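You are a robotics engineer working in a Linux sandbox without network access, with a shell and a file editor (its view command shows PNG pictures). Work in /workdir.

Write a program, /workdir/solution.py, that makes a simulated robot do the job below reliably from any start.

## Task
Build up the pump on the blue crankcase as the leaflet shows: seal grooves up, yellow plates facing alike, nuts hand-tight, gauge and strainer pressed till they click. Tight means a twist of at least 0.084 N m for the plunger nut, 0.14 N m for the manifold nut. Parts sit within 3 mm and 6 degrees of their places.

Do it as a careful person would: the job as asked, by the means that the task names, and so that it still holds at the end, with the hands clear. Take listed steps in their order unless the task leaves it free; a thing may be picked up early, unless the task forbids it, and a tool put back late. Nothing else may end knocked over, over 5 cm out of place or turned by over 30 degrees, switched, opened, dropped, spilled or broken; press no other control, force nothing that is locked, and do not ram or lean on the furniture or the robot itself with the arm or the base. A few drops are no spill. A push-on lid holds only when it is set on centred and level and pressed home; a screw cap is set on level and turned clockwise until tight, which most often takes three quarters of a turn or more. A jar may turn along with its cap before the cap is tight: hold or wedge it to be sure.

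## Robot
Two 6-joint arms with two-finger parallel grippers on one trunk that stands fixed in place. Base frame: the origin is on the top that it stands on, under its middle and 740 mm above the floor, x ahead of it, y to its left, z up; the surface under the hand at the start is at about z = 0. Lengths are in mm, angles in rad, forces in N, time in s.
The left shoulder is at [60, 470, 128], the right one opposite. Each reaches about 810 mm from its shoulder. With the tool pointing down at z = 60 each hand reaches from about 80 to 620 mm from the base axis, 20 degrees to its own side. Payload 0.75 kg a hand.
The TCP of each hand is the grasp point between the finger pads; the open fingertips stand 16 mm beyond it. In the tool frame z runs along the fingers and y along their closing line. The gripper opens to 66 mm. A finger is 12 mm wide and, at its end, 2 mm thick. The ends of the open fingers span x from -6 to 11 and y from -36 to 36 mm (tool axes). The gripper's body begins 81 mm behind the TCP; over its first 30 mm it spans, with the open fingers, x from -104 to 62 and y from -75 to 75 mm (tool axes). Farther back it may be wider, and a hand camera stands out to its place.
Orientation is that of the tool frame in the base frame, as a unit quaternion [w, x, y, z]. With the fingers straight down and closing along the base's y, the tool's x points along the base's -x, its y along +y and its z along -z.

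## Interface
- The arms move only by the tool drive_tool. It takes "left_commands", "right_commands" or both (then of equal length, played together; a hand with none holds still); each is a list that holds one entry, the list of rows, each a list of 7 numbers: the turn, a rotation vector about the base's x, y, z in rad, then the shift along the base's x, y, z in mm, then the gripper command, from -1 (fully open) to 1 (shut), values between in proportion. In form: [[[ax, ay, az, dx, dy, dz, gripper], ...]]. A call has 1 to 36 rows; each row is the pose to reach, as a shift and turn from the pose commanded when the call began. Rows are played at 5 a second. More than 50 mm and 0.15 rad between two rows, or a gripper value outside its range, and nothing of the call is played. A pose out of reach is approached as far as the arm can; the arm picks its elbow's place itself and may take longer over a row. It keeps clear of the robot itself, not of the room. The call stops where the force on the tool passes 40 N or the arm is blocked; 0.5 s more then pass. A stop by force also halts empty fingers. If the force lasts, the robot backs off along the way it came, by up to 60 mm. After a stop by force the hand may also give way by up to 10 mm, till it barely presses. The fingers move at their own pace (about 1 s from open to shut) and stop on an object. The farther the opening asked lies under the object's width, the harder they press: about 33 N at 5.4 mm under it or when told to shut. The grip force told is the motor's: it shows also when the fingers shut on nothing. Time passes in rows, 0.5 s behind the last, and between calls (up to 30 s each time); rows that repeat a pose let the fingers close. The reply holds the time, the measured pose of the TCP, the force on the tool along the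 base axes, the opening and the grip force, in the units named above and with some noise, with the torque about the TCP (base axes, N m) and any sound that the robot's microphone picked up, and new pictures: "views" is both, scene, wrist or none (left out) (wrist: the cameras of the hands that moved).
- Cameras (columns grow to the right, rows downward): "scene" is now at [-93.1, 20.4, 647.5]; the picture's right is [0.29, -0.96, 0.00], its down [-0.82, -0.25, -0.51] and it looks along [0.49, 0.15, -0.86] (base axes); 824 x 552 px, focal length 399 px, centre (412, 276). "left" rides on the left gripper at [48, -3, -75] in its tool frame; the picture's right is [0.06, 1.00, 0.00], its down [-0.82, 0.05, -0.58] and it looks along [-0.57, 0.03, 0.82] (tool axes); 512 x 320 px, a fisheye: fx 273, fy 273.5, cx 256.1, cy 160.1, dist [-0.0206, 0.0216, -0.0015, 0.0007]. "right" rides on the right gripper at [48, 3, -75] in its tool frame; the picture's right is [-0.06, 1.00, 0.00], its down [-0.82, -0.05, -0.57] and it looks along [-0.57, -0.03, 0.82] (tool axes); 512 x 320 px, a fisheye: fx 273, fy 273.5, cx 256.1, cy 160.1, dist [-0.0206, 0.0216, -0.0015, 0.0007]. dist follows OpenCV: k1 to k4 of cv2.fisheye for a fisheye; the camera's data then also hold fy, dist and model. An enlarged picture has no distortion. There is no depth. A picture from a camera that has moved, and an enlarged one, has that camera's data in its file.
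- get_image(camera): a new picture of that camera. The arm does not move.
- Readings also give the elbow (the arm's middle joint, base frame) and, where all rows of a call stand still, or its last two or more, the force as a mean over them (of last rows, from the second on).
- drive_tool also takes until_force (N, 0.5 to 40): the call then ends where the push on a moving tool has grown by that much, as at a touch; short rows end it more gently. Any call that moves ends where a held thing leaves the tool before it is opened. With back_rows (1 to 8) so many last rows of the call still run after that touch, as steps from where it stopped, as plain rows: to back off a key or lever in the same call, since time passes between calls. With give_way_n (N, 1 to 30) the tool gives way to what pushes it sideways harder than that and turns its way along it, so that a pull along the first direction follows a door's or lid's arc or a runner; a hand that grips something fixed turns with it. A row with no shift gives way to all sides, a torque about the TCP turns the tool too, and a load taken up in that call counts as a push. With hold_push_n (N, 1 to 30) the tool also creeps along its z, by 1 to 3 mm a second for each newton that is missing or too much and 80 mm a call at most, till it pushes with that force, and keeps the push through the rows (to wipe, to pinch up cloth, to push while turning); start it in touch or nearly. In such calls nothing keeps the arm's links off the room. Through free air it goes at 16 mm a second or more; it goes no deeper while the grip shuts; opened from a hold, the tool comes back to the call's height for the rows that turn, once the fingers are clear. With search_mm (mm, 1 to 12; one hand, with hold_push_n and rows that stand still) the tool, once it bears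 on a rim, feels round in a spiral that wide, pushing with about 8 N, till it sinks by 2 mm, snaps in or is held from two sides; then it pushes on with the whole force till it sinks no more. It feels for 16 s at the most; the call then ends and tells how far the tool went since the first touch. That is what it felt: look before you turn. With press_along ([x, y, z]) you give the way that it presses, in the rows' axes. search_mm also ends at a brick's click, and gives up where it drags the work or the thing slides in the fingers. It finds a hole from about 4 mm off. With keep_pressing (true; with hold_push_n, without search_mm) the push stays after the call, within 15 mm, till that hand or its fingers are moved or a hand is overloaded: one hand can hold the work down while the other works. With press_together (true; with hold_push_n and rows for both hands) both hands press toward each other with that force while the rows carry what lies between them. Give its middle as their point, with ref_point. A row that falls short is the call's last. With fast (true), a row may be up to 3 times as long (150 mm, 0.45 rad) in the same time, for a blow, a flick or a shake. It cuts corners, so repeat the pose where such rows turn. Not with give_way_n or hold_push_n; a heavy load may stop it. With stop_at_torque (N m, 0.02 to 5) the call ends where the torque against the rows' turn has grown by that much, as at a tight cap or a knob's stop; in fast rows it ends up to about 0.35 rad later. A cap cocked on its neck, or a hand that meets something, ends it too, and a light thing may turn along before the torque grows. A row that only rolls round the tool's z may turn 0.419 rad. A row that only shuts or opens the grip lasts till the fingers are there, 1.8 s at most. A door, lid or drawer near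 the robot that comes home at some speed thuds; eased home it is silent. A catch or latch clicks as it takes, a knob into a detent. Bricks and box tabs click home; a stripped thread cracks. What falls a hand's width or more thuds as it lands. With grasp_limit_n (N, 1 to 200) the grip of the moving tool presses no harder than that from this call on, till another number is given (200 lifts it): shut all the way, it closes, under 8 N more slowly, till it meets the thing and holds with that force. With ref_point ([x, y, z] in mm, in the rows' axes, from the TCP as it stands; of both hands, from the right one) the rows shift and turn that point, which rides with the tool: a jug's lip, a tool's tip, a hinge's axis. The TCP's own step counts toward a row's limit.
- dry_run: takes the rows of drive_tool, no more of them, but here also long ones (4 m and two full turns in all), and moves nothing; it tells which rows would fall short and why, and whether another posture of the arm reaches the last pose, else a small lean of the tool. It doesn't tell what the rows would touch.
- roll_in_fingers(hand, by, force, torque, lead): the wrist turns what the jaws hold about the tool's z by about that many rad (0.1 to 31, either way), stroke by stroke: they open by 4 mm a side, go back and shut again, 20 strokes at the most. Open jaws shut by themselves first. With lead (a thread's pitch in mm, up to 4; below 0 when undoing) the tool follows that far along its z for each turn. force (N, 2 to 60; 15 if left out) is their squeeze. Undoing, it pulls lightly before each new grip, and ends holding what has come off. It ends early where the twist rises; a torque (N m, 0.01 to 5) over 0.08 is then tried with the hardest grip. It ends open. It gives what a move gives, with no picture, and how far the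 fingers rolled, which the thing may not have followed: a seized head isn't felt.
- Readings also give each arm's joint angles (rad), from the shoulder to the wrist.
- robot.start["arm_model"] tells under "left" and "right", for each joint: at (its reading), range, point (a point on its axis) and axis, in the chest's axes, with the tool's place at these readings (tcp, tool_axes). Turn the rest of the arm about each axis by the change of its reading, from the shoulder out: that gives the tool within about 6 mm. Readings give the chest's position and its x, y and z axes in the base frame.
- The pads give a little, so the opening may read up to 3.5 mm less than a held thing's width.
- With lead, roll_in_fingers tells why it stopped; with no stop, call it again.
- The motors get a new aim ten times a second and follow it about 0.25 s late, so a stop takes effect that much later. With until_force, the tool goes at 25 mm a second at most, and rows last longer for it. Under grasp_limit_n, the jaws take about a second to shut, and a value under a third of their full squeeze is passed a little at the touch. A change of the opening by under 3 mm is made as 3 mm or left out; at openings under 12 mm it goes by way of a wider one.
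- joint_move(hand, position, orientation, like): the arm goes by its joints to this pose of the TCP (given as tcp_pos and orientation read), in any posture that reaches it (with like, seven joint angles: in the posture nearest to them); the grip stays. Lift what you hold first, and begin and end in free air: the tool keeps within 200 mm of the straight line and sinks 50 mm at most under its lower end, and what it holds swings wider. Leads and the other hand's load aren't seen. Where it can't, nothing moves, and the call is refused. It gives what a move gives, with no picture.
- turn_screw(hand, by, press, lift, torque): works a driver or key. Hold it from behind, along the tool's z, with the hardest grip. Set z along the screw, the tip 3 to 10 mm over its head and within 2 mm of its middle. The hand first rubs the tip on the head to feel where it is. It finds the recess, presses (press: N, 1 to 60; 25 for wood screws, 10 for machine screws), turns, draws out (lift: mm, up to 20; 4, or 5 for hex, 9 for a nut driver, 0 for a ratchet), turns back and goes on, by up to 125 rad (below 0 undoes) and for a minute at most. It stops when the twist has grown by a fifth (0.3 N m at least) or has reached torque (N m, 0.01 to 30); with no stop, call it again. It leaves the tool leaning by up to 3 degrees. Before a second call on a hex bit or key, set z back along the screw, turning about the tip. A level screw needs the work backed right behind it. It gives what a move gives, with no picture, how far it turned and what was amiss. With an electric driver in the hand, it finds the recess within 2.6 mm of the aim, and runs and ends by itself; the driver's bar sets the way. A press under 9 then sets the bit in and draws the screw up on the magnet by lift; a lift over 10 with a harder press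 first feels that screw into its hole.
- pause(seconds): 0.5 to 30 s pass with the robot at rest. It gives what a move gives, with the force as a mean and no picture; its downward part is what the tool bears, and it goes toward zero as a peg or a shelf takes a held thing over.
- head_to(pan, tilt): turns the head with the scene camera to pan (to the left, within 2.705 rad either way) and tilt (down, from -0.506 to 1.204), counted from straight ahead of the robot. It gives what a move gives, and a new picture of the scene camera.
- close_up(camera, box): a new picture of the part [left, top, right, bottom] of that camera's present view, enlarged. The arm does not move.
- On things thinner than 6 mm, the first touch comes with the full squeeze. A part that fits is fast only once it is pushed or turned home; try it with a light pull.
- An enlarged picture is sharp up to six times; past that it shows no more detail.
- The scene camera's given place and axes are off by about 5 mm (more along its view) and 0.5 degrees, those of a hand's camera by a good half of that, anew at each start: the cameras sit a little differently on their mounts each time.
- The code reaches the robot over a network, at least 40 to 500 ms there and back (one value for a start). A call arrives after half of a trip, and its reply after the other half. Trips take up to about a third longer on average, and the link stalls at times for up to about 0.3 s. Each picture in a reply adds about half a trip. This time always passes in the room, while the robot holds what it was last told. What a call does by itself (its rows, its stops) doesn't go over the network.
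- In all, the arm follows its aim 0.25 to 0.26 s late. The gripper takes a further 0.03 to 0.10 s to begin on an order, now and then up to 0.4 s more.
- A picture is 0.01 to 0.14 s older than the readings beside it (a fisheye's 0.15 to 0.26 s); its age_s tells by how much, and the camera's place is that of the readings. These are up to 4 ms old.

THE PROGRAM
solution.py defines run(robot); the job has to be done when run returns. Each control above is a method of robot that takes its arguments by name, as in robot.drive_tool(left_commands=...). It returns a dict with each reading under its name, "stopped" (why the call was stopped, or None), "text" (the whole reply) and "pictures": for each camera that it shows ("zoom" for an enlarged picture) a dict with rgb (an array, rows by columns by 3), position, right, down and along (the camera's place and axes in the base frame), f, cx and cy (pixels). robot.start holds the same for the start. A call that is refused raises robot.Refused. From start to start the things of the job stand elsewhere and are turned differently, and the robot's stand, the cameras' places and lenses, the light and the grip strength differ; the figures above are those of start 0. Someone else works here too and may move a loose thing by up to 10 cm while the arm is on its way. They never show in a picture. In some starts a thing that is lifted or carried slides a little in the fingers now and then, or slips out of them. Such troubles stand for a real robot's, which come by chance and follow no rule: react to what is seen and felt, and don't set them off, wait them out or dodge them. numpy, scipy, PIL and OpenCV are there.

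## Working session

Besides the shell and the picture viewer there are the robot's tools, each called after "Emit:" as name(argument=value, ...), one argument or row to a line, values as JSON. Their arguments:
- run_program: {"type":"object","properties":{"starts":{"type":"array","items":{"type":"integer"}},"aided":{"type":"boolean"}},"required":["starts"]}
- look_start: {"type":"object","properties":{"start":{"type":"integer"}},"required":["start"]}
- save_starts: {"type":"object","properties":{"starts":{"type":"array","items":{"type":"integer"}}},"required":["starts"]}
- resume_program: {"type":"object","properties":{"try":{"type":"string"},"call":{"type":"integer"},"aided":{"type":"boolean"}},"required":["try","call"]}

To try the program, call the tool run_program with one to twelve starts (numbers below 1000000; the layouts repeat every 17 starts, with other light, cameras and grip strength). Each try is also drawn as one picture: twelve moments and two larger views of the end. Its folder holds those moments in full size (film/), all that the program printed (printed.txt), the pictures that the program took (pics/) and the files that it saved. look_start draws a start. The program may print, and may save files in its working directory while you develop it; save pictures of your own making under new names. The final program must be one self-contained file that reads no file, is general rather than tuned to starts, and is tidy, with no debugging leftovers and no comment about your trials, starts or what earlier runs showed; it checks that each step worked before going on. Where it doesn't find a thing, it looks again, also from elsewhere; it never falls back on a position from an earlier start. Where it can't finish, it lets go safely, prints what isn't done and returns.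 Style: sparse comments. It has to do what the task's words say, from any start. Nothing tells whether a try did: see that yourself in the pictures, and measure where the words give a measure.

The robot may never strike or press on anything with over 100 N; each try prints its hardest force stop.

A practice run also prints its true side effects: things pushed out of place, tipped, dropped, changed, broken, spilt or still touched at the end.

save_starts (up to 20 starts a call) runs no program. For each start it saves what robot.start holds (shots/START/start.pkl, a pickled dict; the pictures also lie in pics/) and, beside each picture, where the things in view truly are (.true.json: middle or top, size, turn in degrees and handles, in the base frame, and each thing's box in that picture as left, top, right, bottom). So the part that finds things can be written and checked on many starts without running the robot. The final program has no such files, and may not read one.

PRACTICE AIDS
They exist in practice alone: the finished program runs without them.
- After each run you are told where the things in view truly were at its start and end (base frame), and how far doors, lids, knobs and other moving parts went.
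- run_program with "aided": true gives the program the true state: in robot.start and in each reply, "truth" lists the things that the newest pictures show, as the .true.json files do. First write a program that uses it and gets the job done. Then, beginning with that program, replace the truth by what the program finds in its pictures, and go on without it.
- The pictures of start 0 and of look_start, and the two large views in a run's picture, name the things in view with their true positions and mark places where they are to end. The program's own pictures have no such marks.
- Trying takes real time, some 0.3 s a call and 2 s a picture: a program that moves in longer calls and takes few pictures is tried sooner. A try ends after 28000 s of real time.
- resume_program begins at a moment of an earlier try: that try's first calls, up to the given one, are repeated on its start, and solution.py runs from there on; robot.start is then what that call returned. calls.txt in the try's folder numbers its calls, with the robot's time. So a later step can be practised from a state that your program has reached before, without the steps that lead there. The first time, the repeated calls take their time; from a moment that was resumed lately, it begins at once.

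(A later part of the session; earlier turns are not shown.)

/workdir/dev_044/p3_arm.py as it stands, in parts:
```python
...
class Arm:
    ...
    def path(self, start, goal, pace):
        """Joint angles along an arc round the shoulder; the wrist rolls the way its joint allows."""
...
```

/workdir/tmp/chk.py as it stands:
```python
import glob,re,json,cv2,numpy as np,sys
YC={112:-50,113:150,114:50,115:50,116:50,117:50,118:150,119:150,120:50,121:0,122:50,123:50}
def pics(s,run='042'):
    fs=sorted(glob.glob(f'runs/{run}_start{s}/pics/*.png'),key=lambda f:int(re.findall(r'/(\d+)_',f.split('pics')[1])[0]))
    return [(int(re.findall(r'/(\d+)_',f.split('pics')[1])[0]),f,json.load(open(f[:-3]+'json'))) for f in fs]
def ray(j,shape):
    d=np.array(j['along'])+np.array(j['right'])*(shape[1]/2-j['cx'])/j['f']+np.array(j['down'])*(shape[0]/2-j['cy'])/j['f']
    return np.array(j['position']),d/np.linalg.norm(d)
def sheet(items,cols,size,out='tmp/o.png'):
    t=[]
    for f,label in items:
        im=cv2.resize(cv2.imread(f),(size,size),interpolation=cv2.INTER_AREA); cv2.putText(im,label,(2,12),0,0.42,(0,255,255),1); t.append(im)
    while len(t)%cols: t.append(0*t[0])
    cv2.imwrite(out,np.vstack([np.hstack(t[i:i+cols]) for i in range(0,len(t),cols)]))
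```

View /workdir/tmp/o.png

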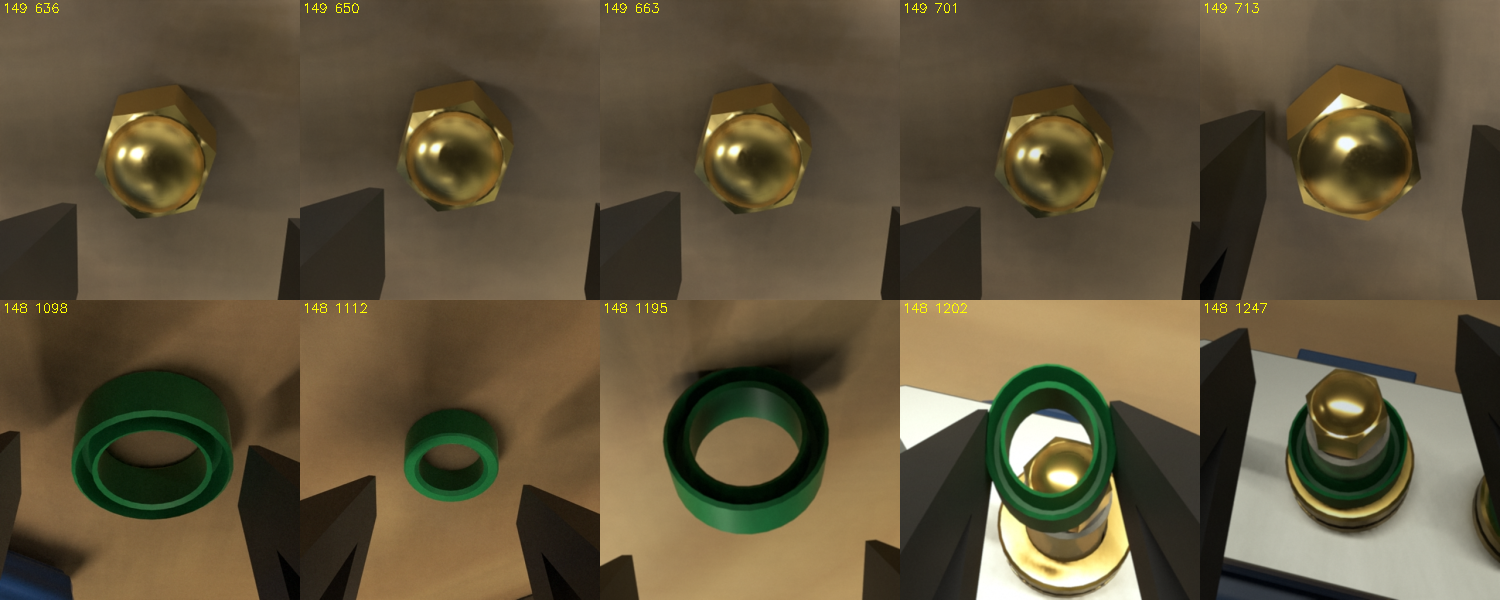

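View /workdir/tmp/g0.png

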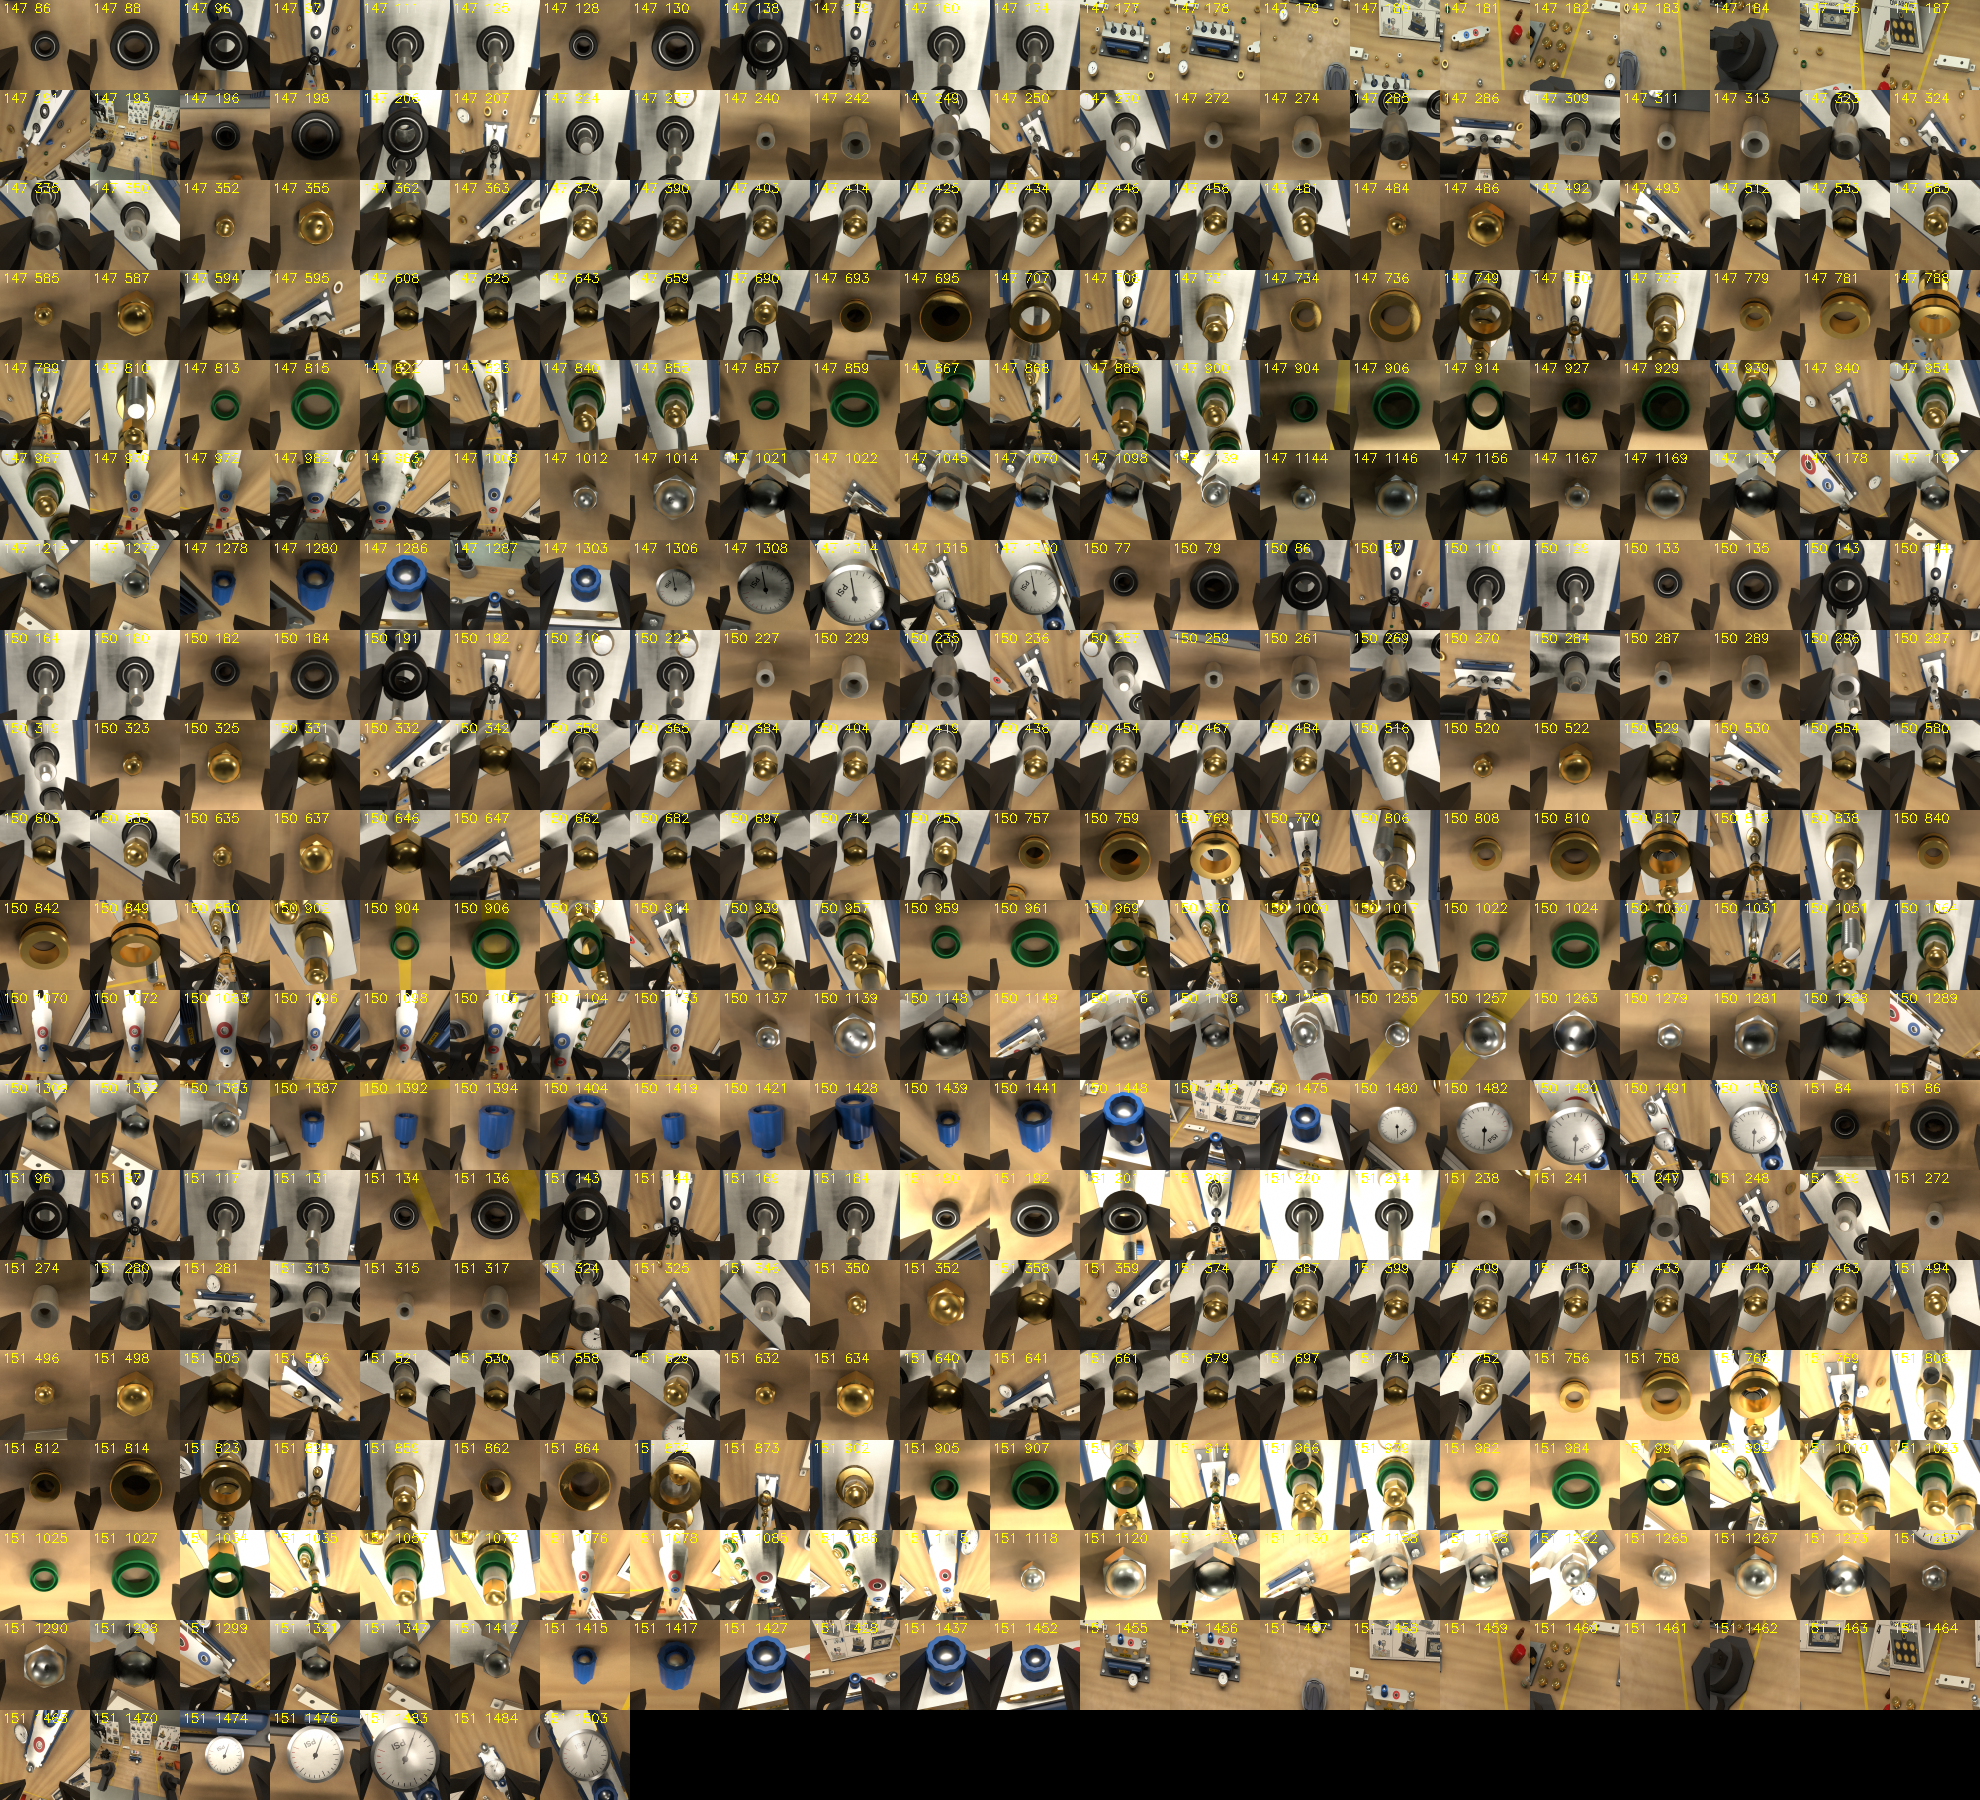

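View /workdir/tmp/g1.png

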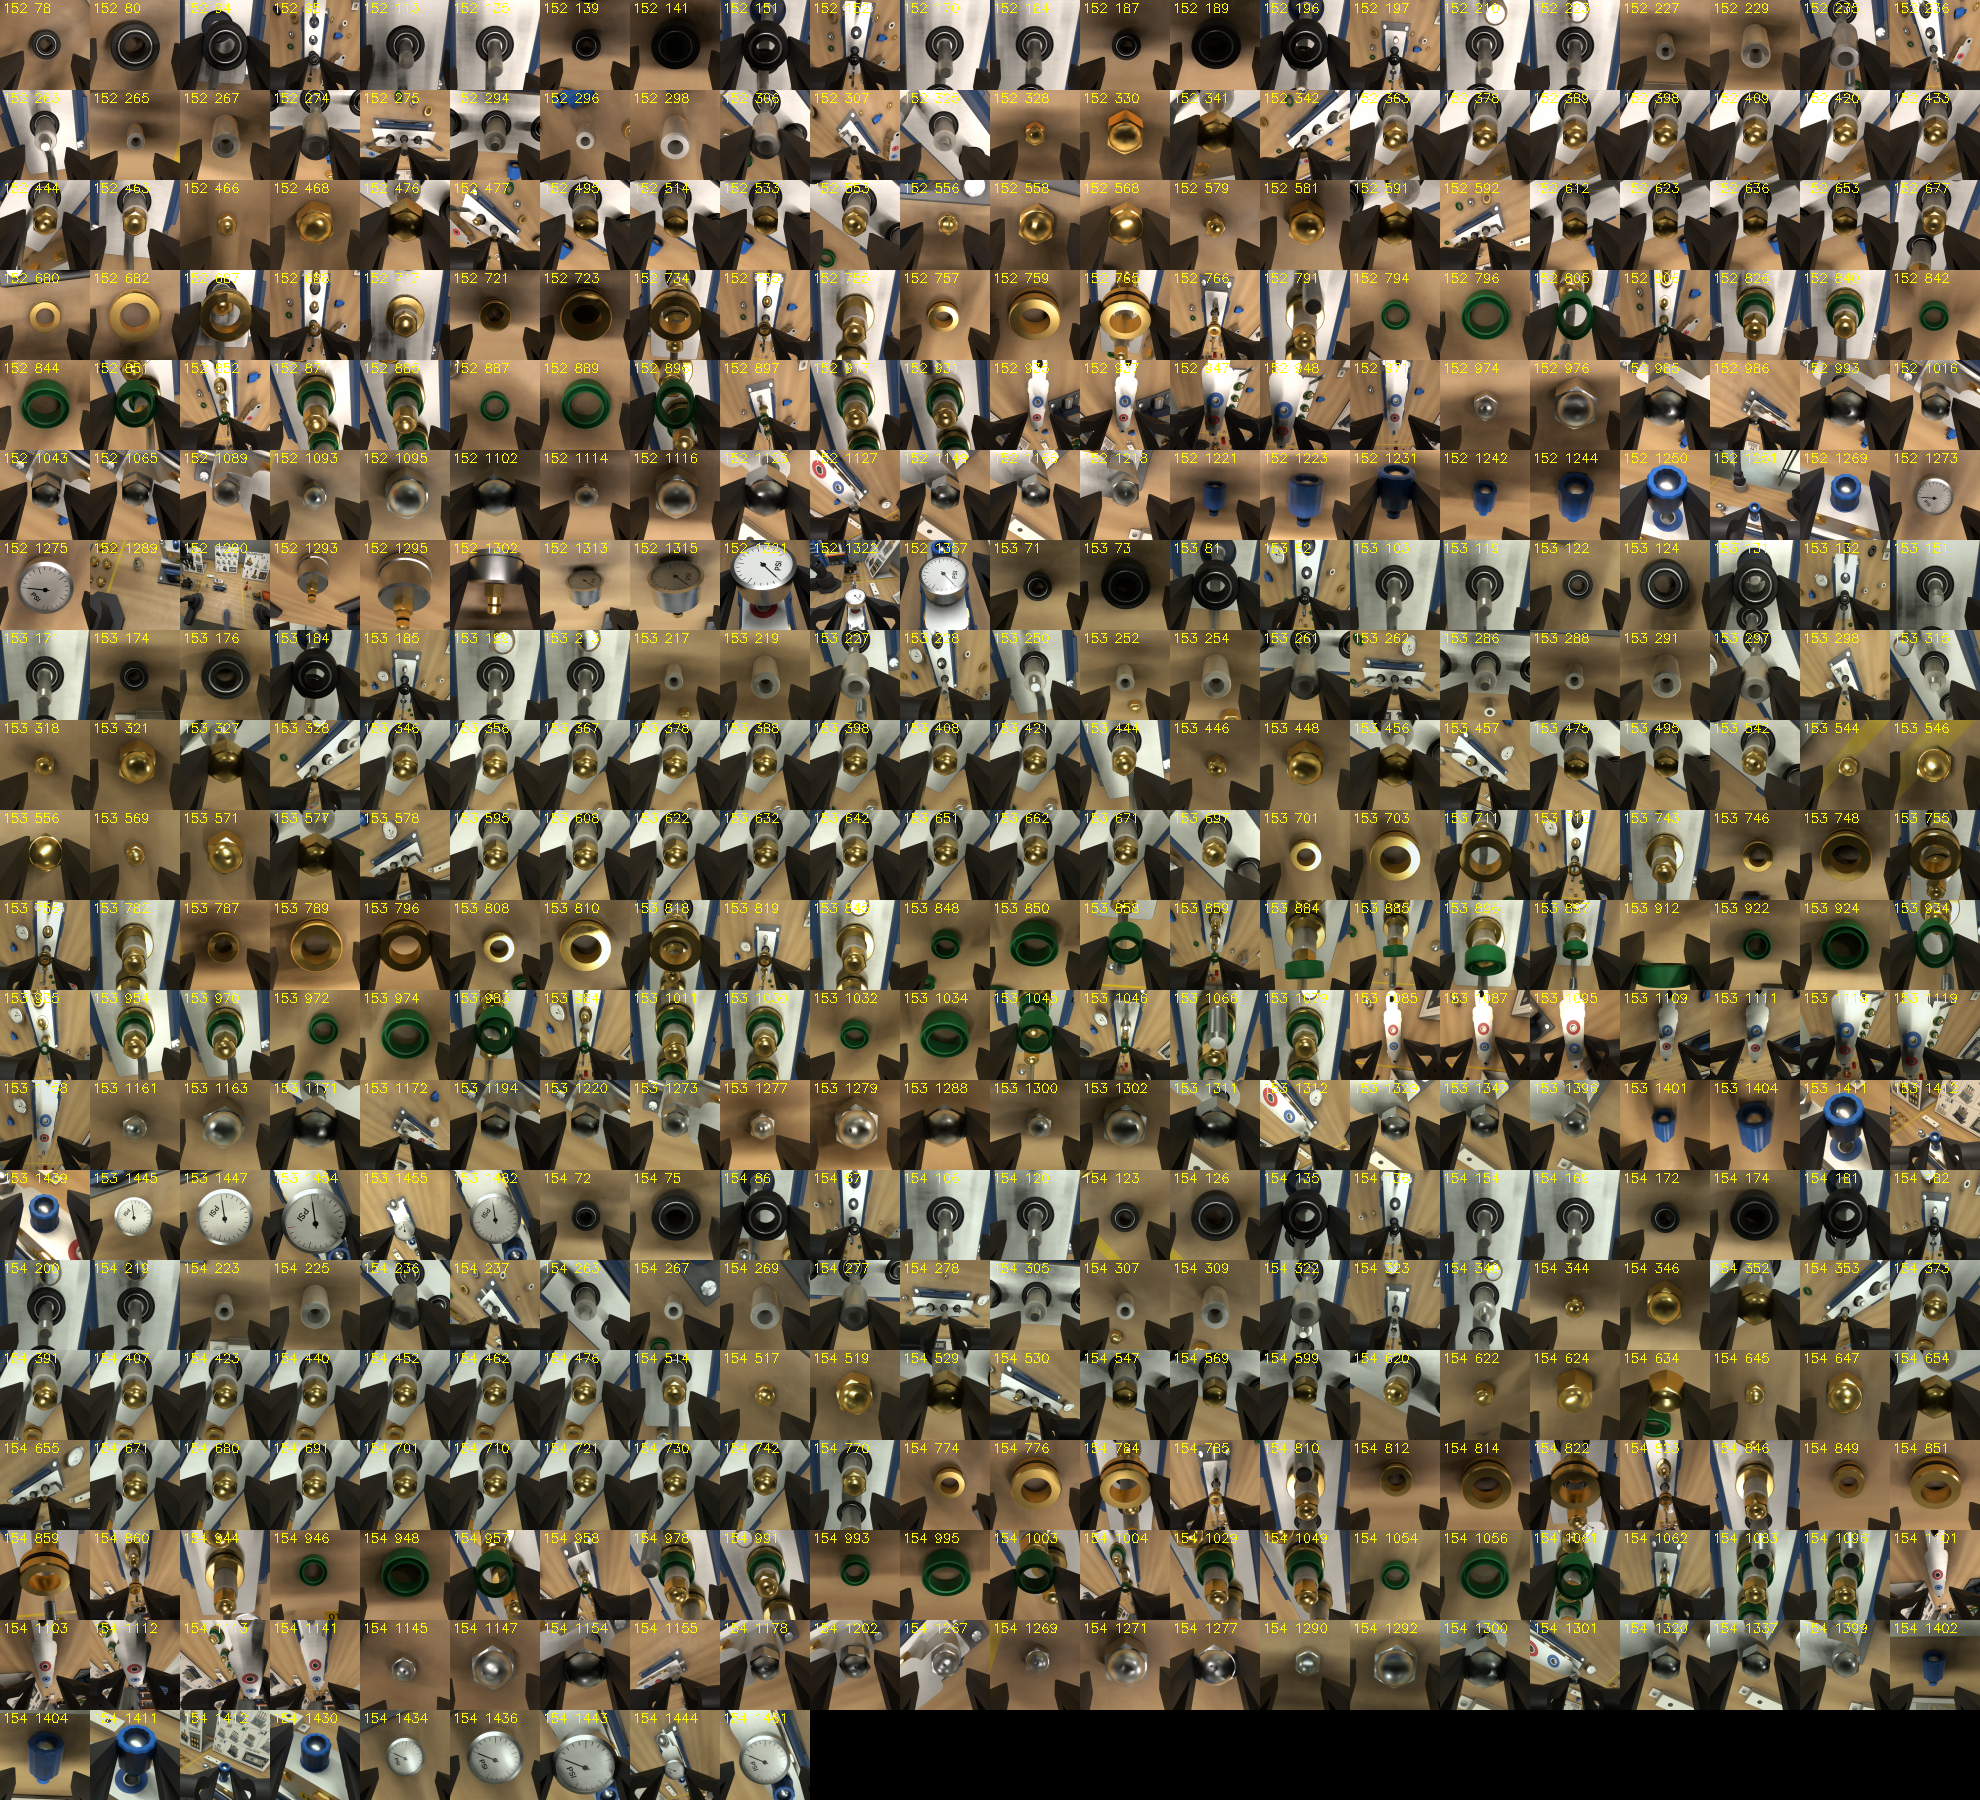

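View /workdir/tmp/g2.png

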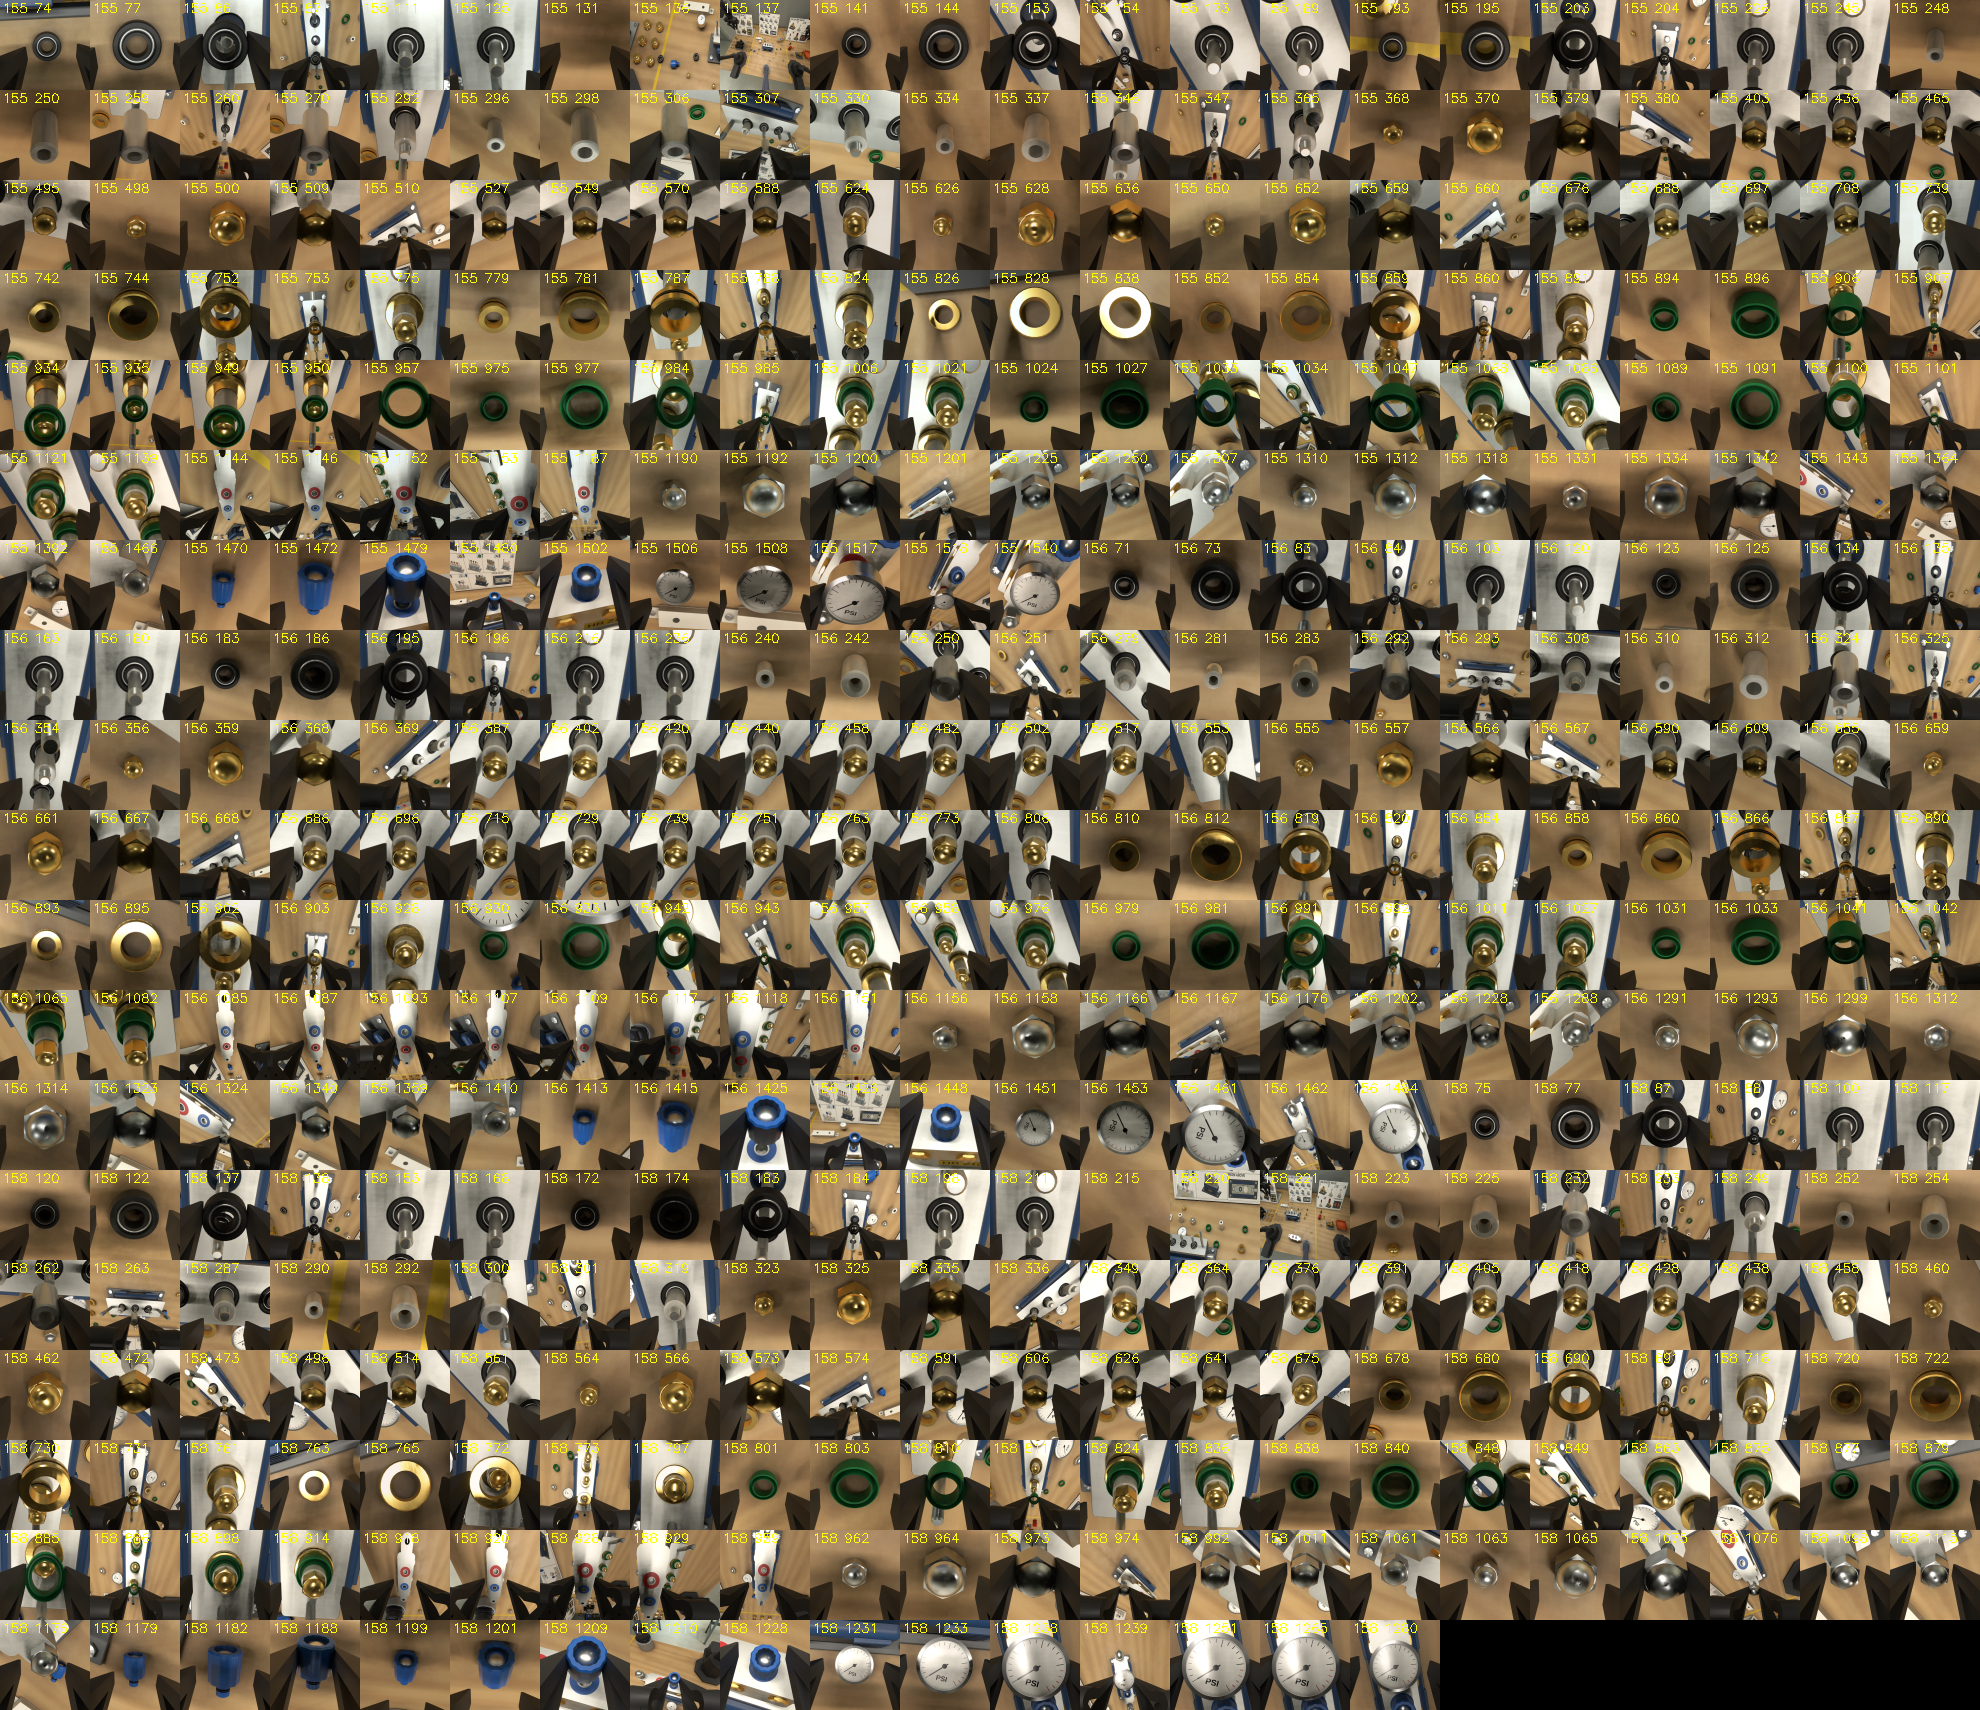

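```bash
cd /workdir && python - <<'E'
import sys,glob; sys.path.insert(0,'tmp')
from chk import *
it=[]
for s,ns in ((150,(331,342,359,365,516)),(157,(353,354,366,374,501))):
    it+=[(f,f'{s} {n}') for n,f,j in pics(s,'046') if n in ns]
sheet(it,5,300,'tmp/o.png')
E
for s in 150 157; do echo == $s; awk 'NR>1{printf "%s:%.1f%s ", $1,$2-p,($4=="drive_tool"?"":"*")} {p=$2}' runs/046_start$s/calls.txt | tr ' ' '\n' | sed -n 275,335p | tr '\n' ' '; echo; done
```

```text
== 150
276:1.5 277:1.3 278:1.8 279:0.2* 280:9.8 281:1.3 282:0.2* 283:4.4 284:0.2* 285:5.1 286:1.1 287:1.5 288:1.5 289:5.8 290:0.1* 291:0.5* 292:1.3 293:1.1 294:1.0 295:1.1 296:1.1 297:3.7 298:1.9 299:4.5 300:0.2* 301:1.4 302:1.1 303:1.0 304:1.1 305:1.1 306:1.1 307:1.1 308:1.1 309:1.1 310:3.7 311:1.9 312:4.5 313:1.7 314:1.5 315:2.5 316:0.2* 317:4.0 318:1.1 319:2.5 320:3.1 321:1.0 322:0.2* 323:3.6 324:3.0 325:1.1 326:3.1 327:3.1 328:1.1 329:1.1 330:1.1 331:1.1 332:1.1 333:2.8 334:3.1 335:1.1 336:1.1 
== 157
276:8.3 277:0.1* 278:0.4* 279:1.2 280:1.0 281:1.1 282:1.0 283:1.0 284:1.0 285:2.0 286:1.1 287:1.0 288:1.0 289:1.1 290:1.0 291:1.0 292:1.0 293:1.1 294:1.0 295:1.0 296:1.4 297:1.3 298:1.8 299:0.1* 300:9.6 301:0.1* 302:5.0 303:0.0* 304:4.3 305:1.9 306:1.0 307:1.0 308:1.8 309:1.5 310:9.1 311:2.1 312:0.1* 313:0.3* 314:1.2 315:1.1 316:1.0 317:1.1 318:1.1 319:3.7 320:2.2 321:4.5 322:1.7 323:1.4 324:2.4 325:0.3* 326:3.8 327:1.0 328:1.0 329:2.5 330:3.0 331:1.0 332:0.1* 333:3.7 334:3.8 335:3.2 336:3.8 
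```

View /workdir/tmp/o.png

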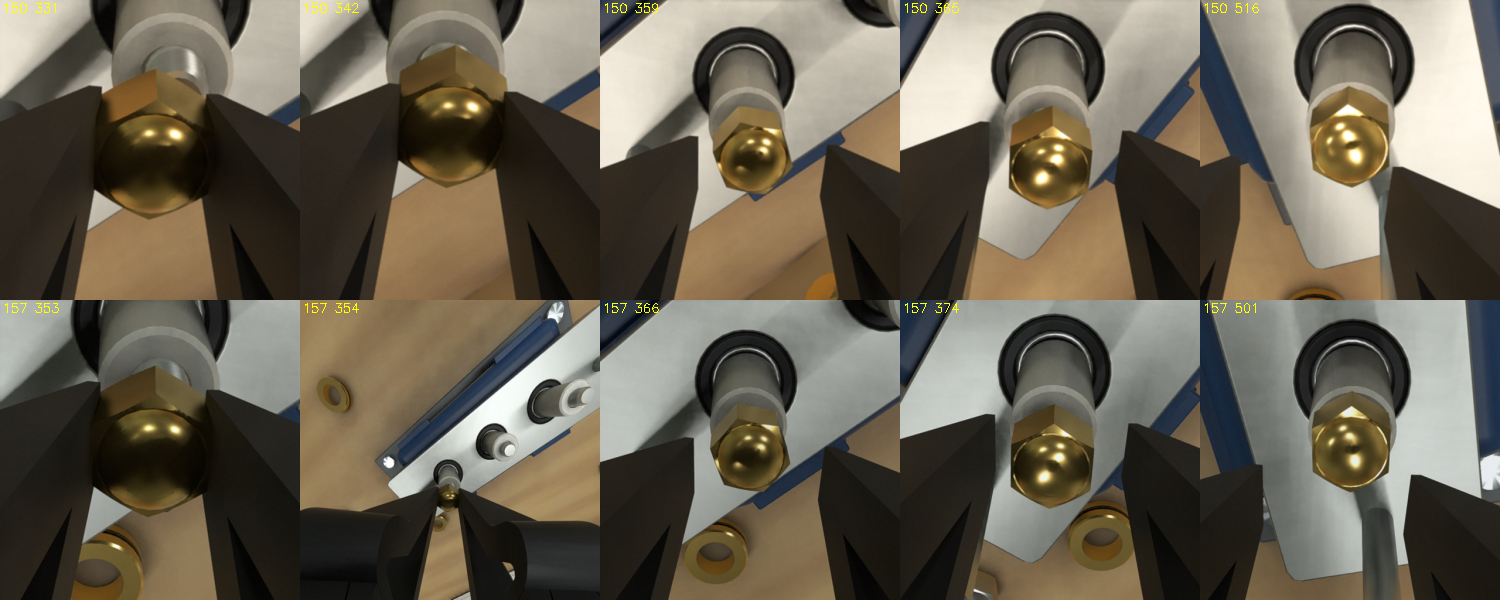

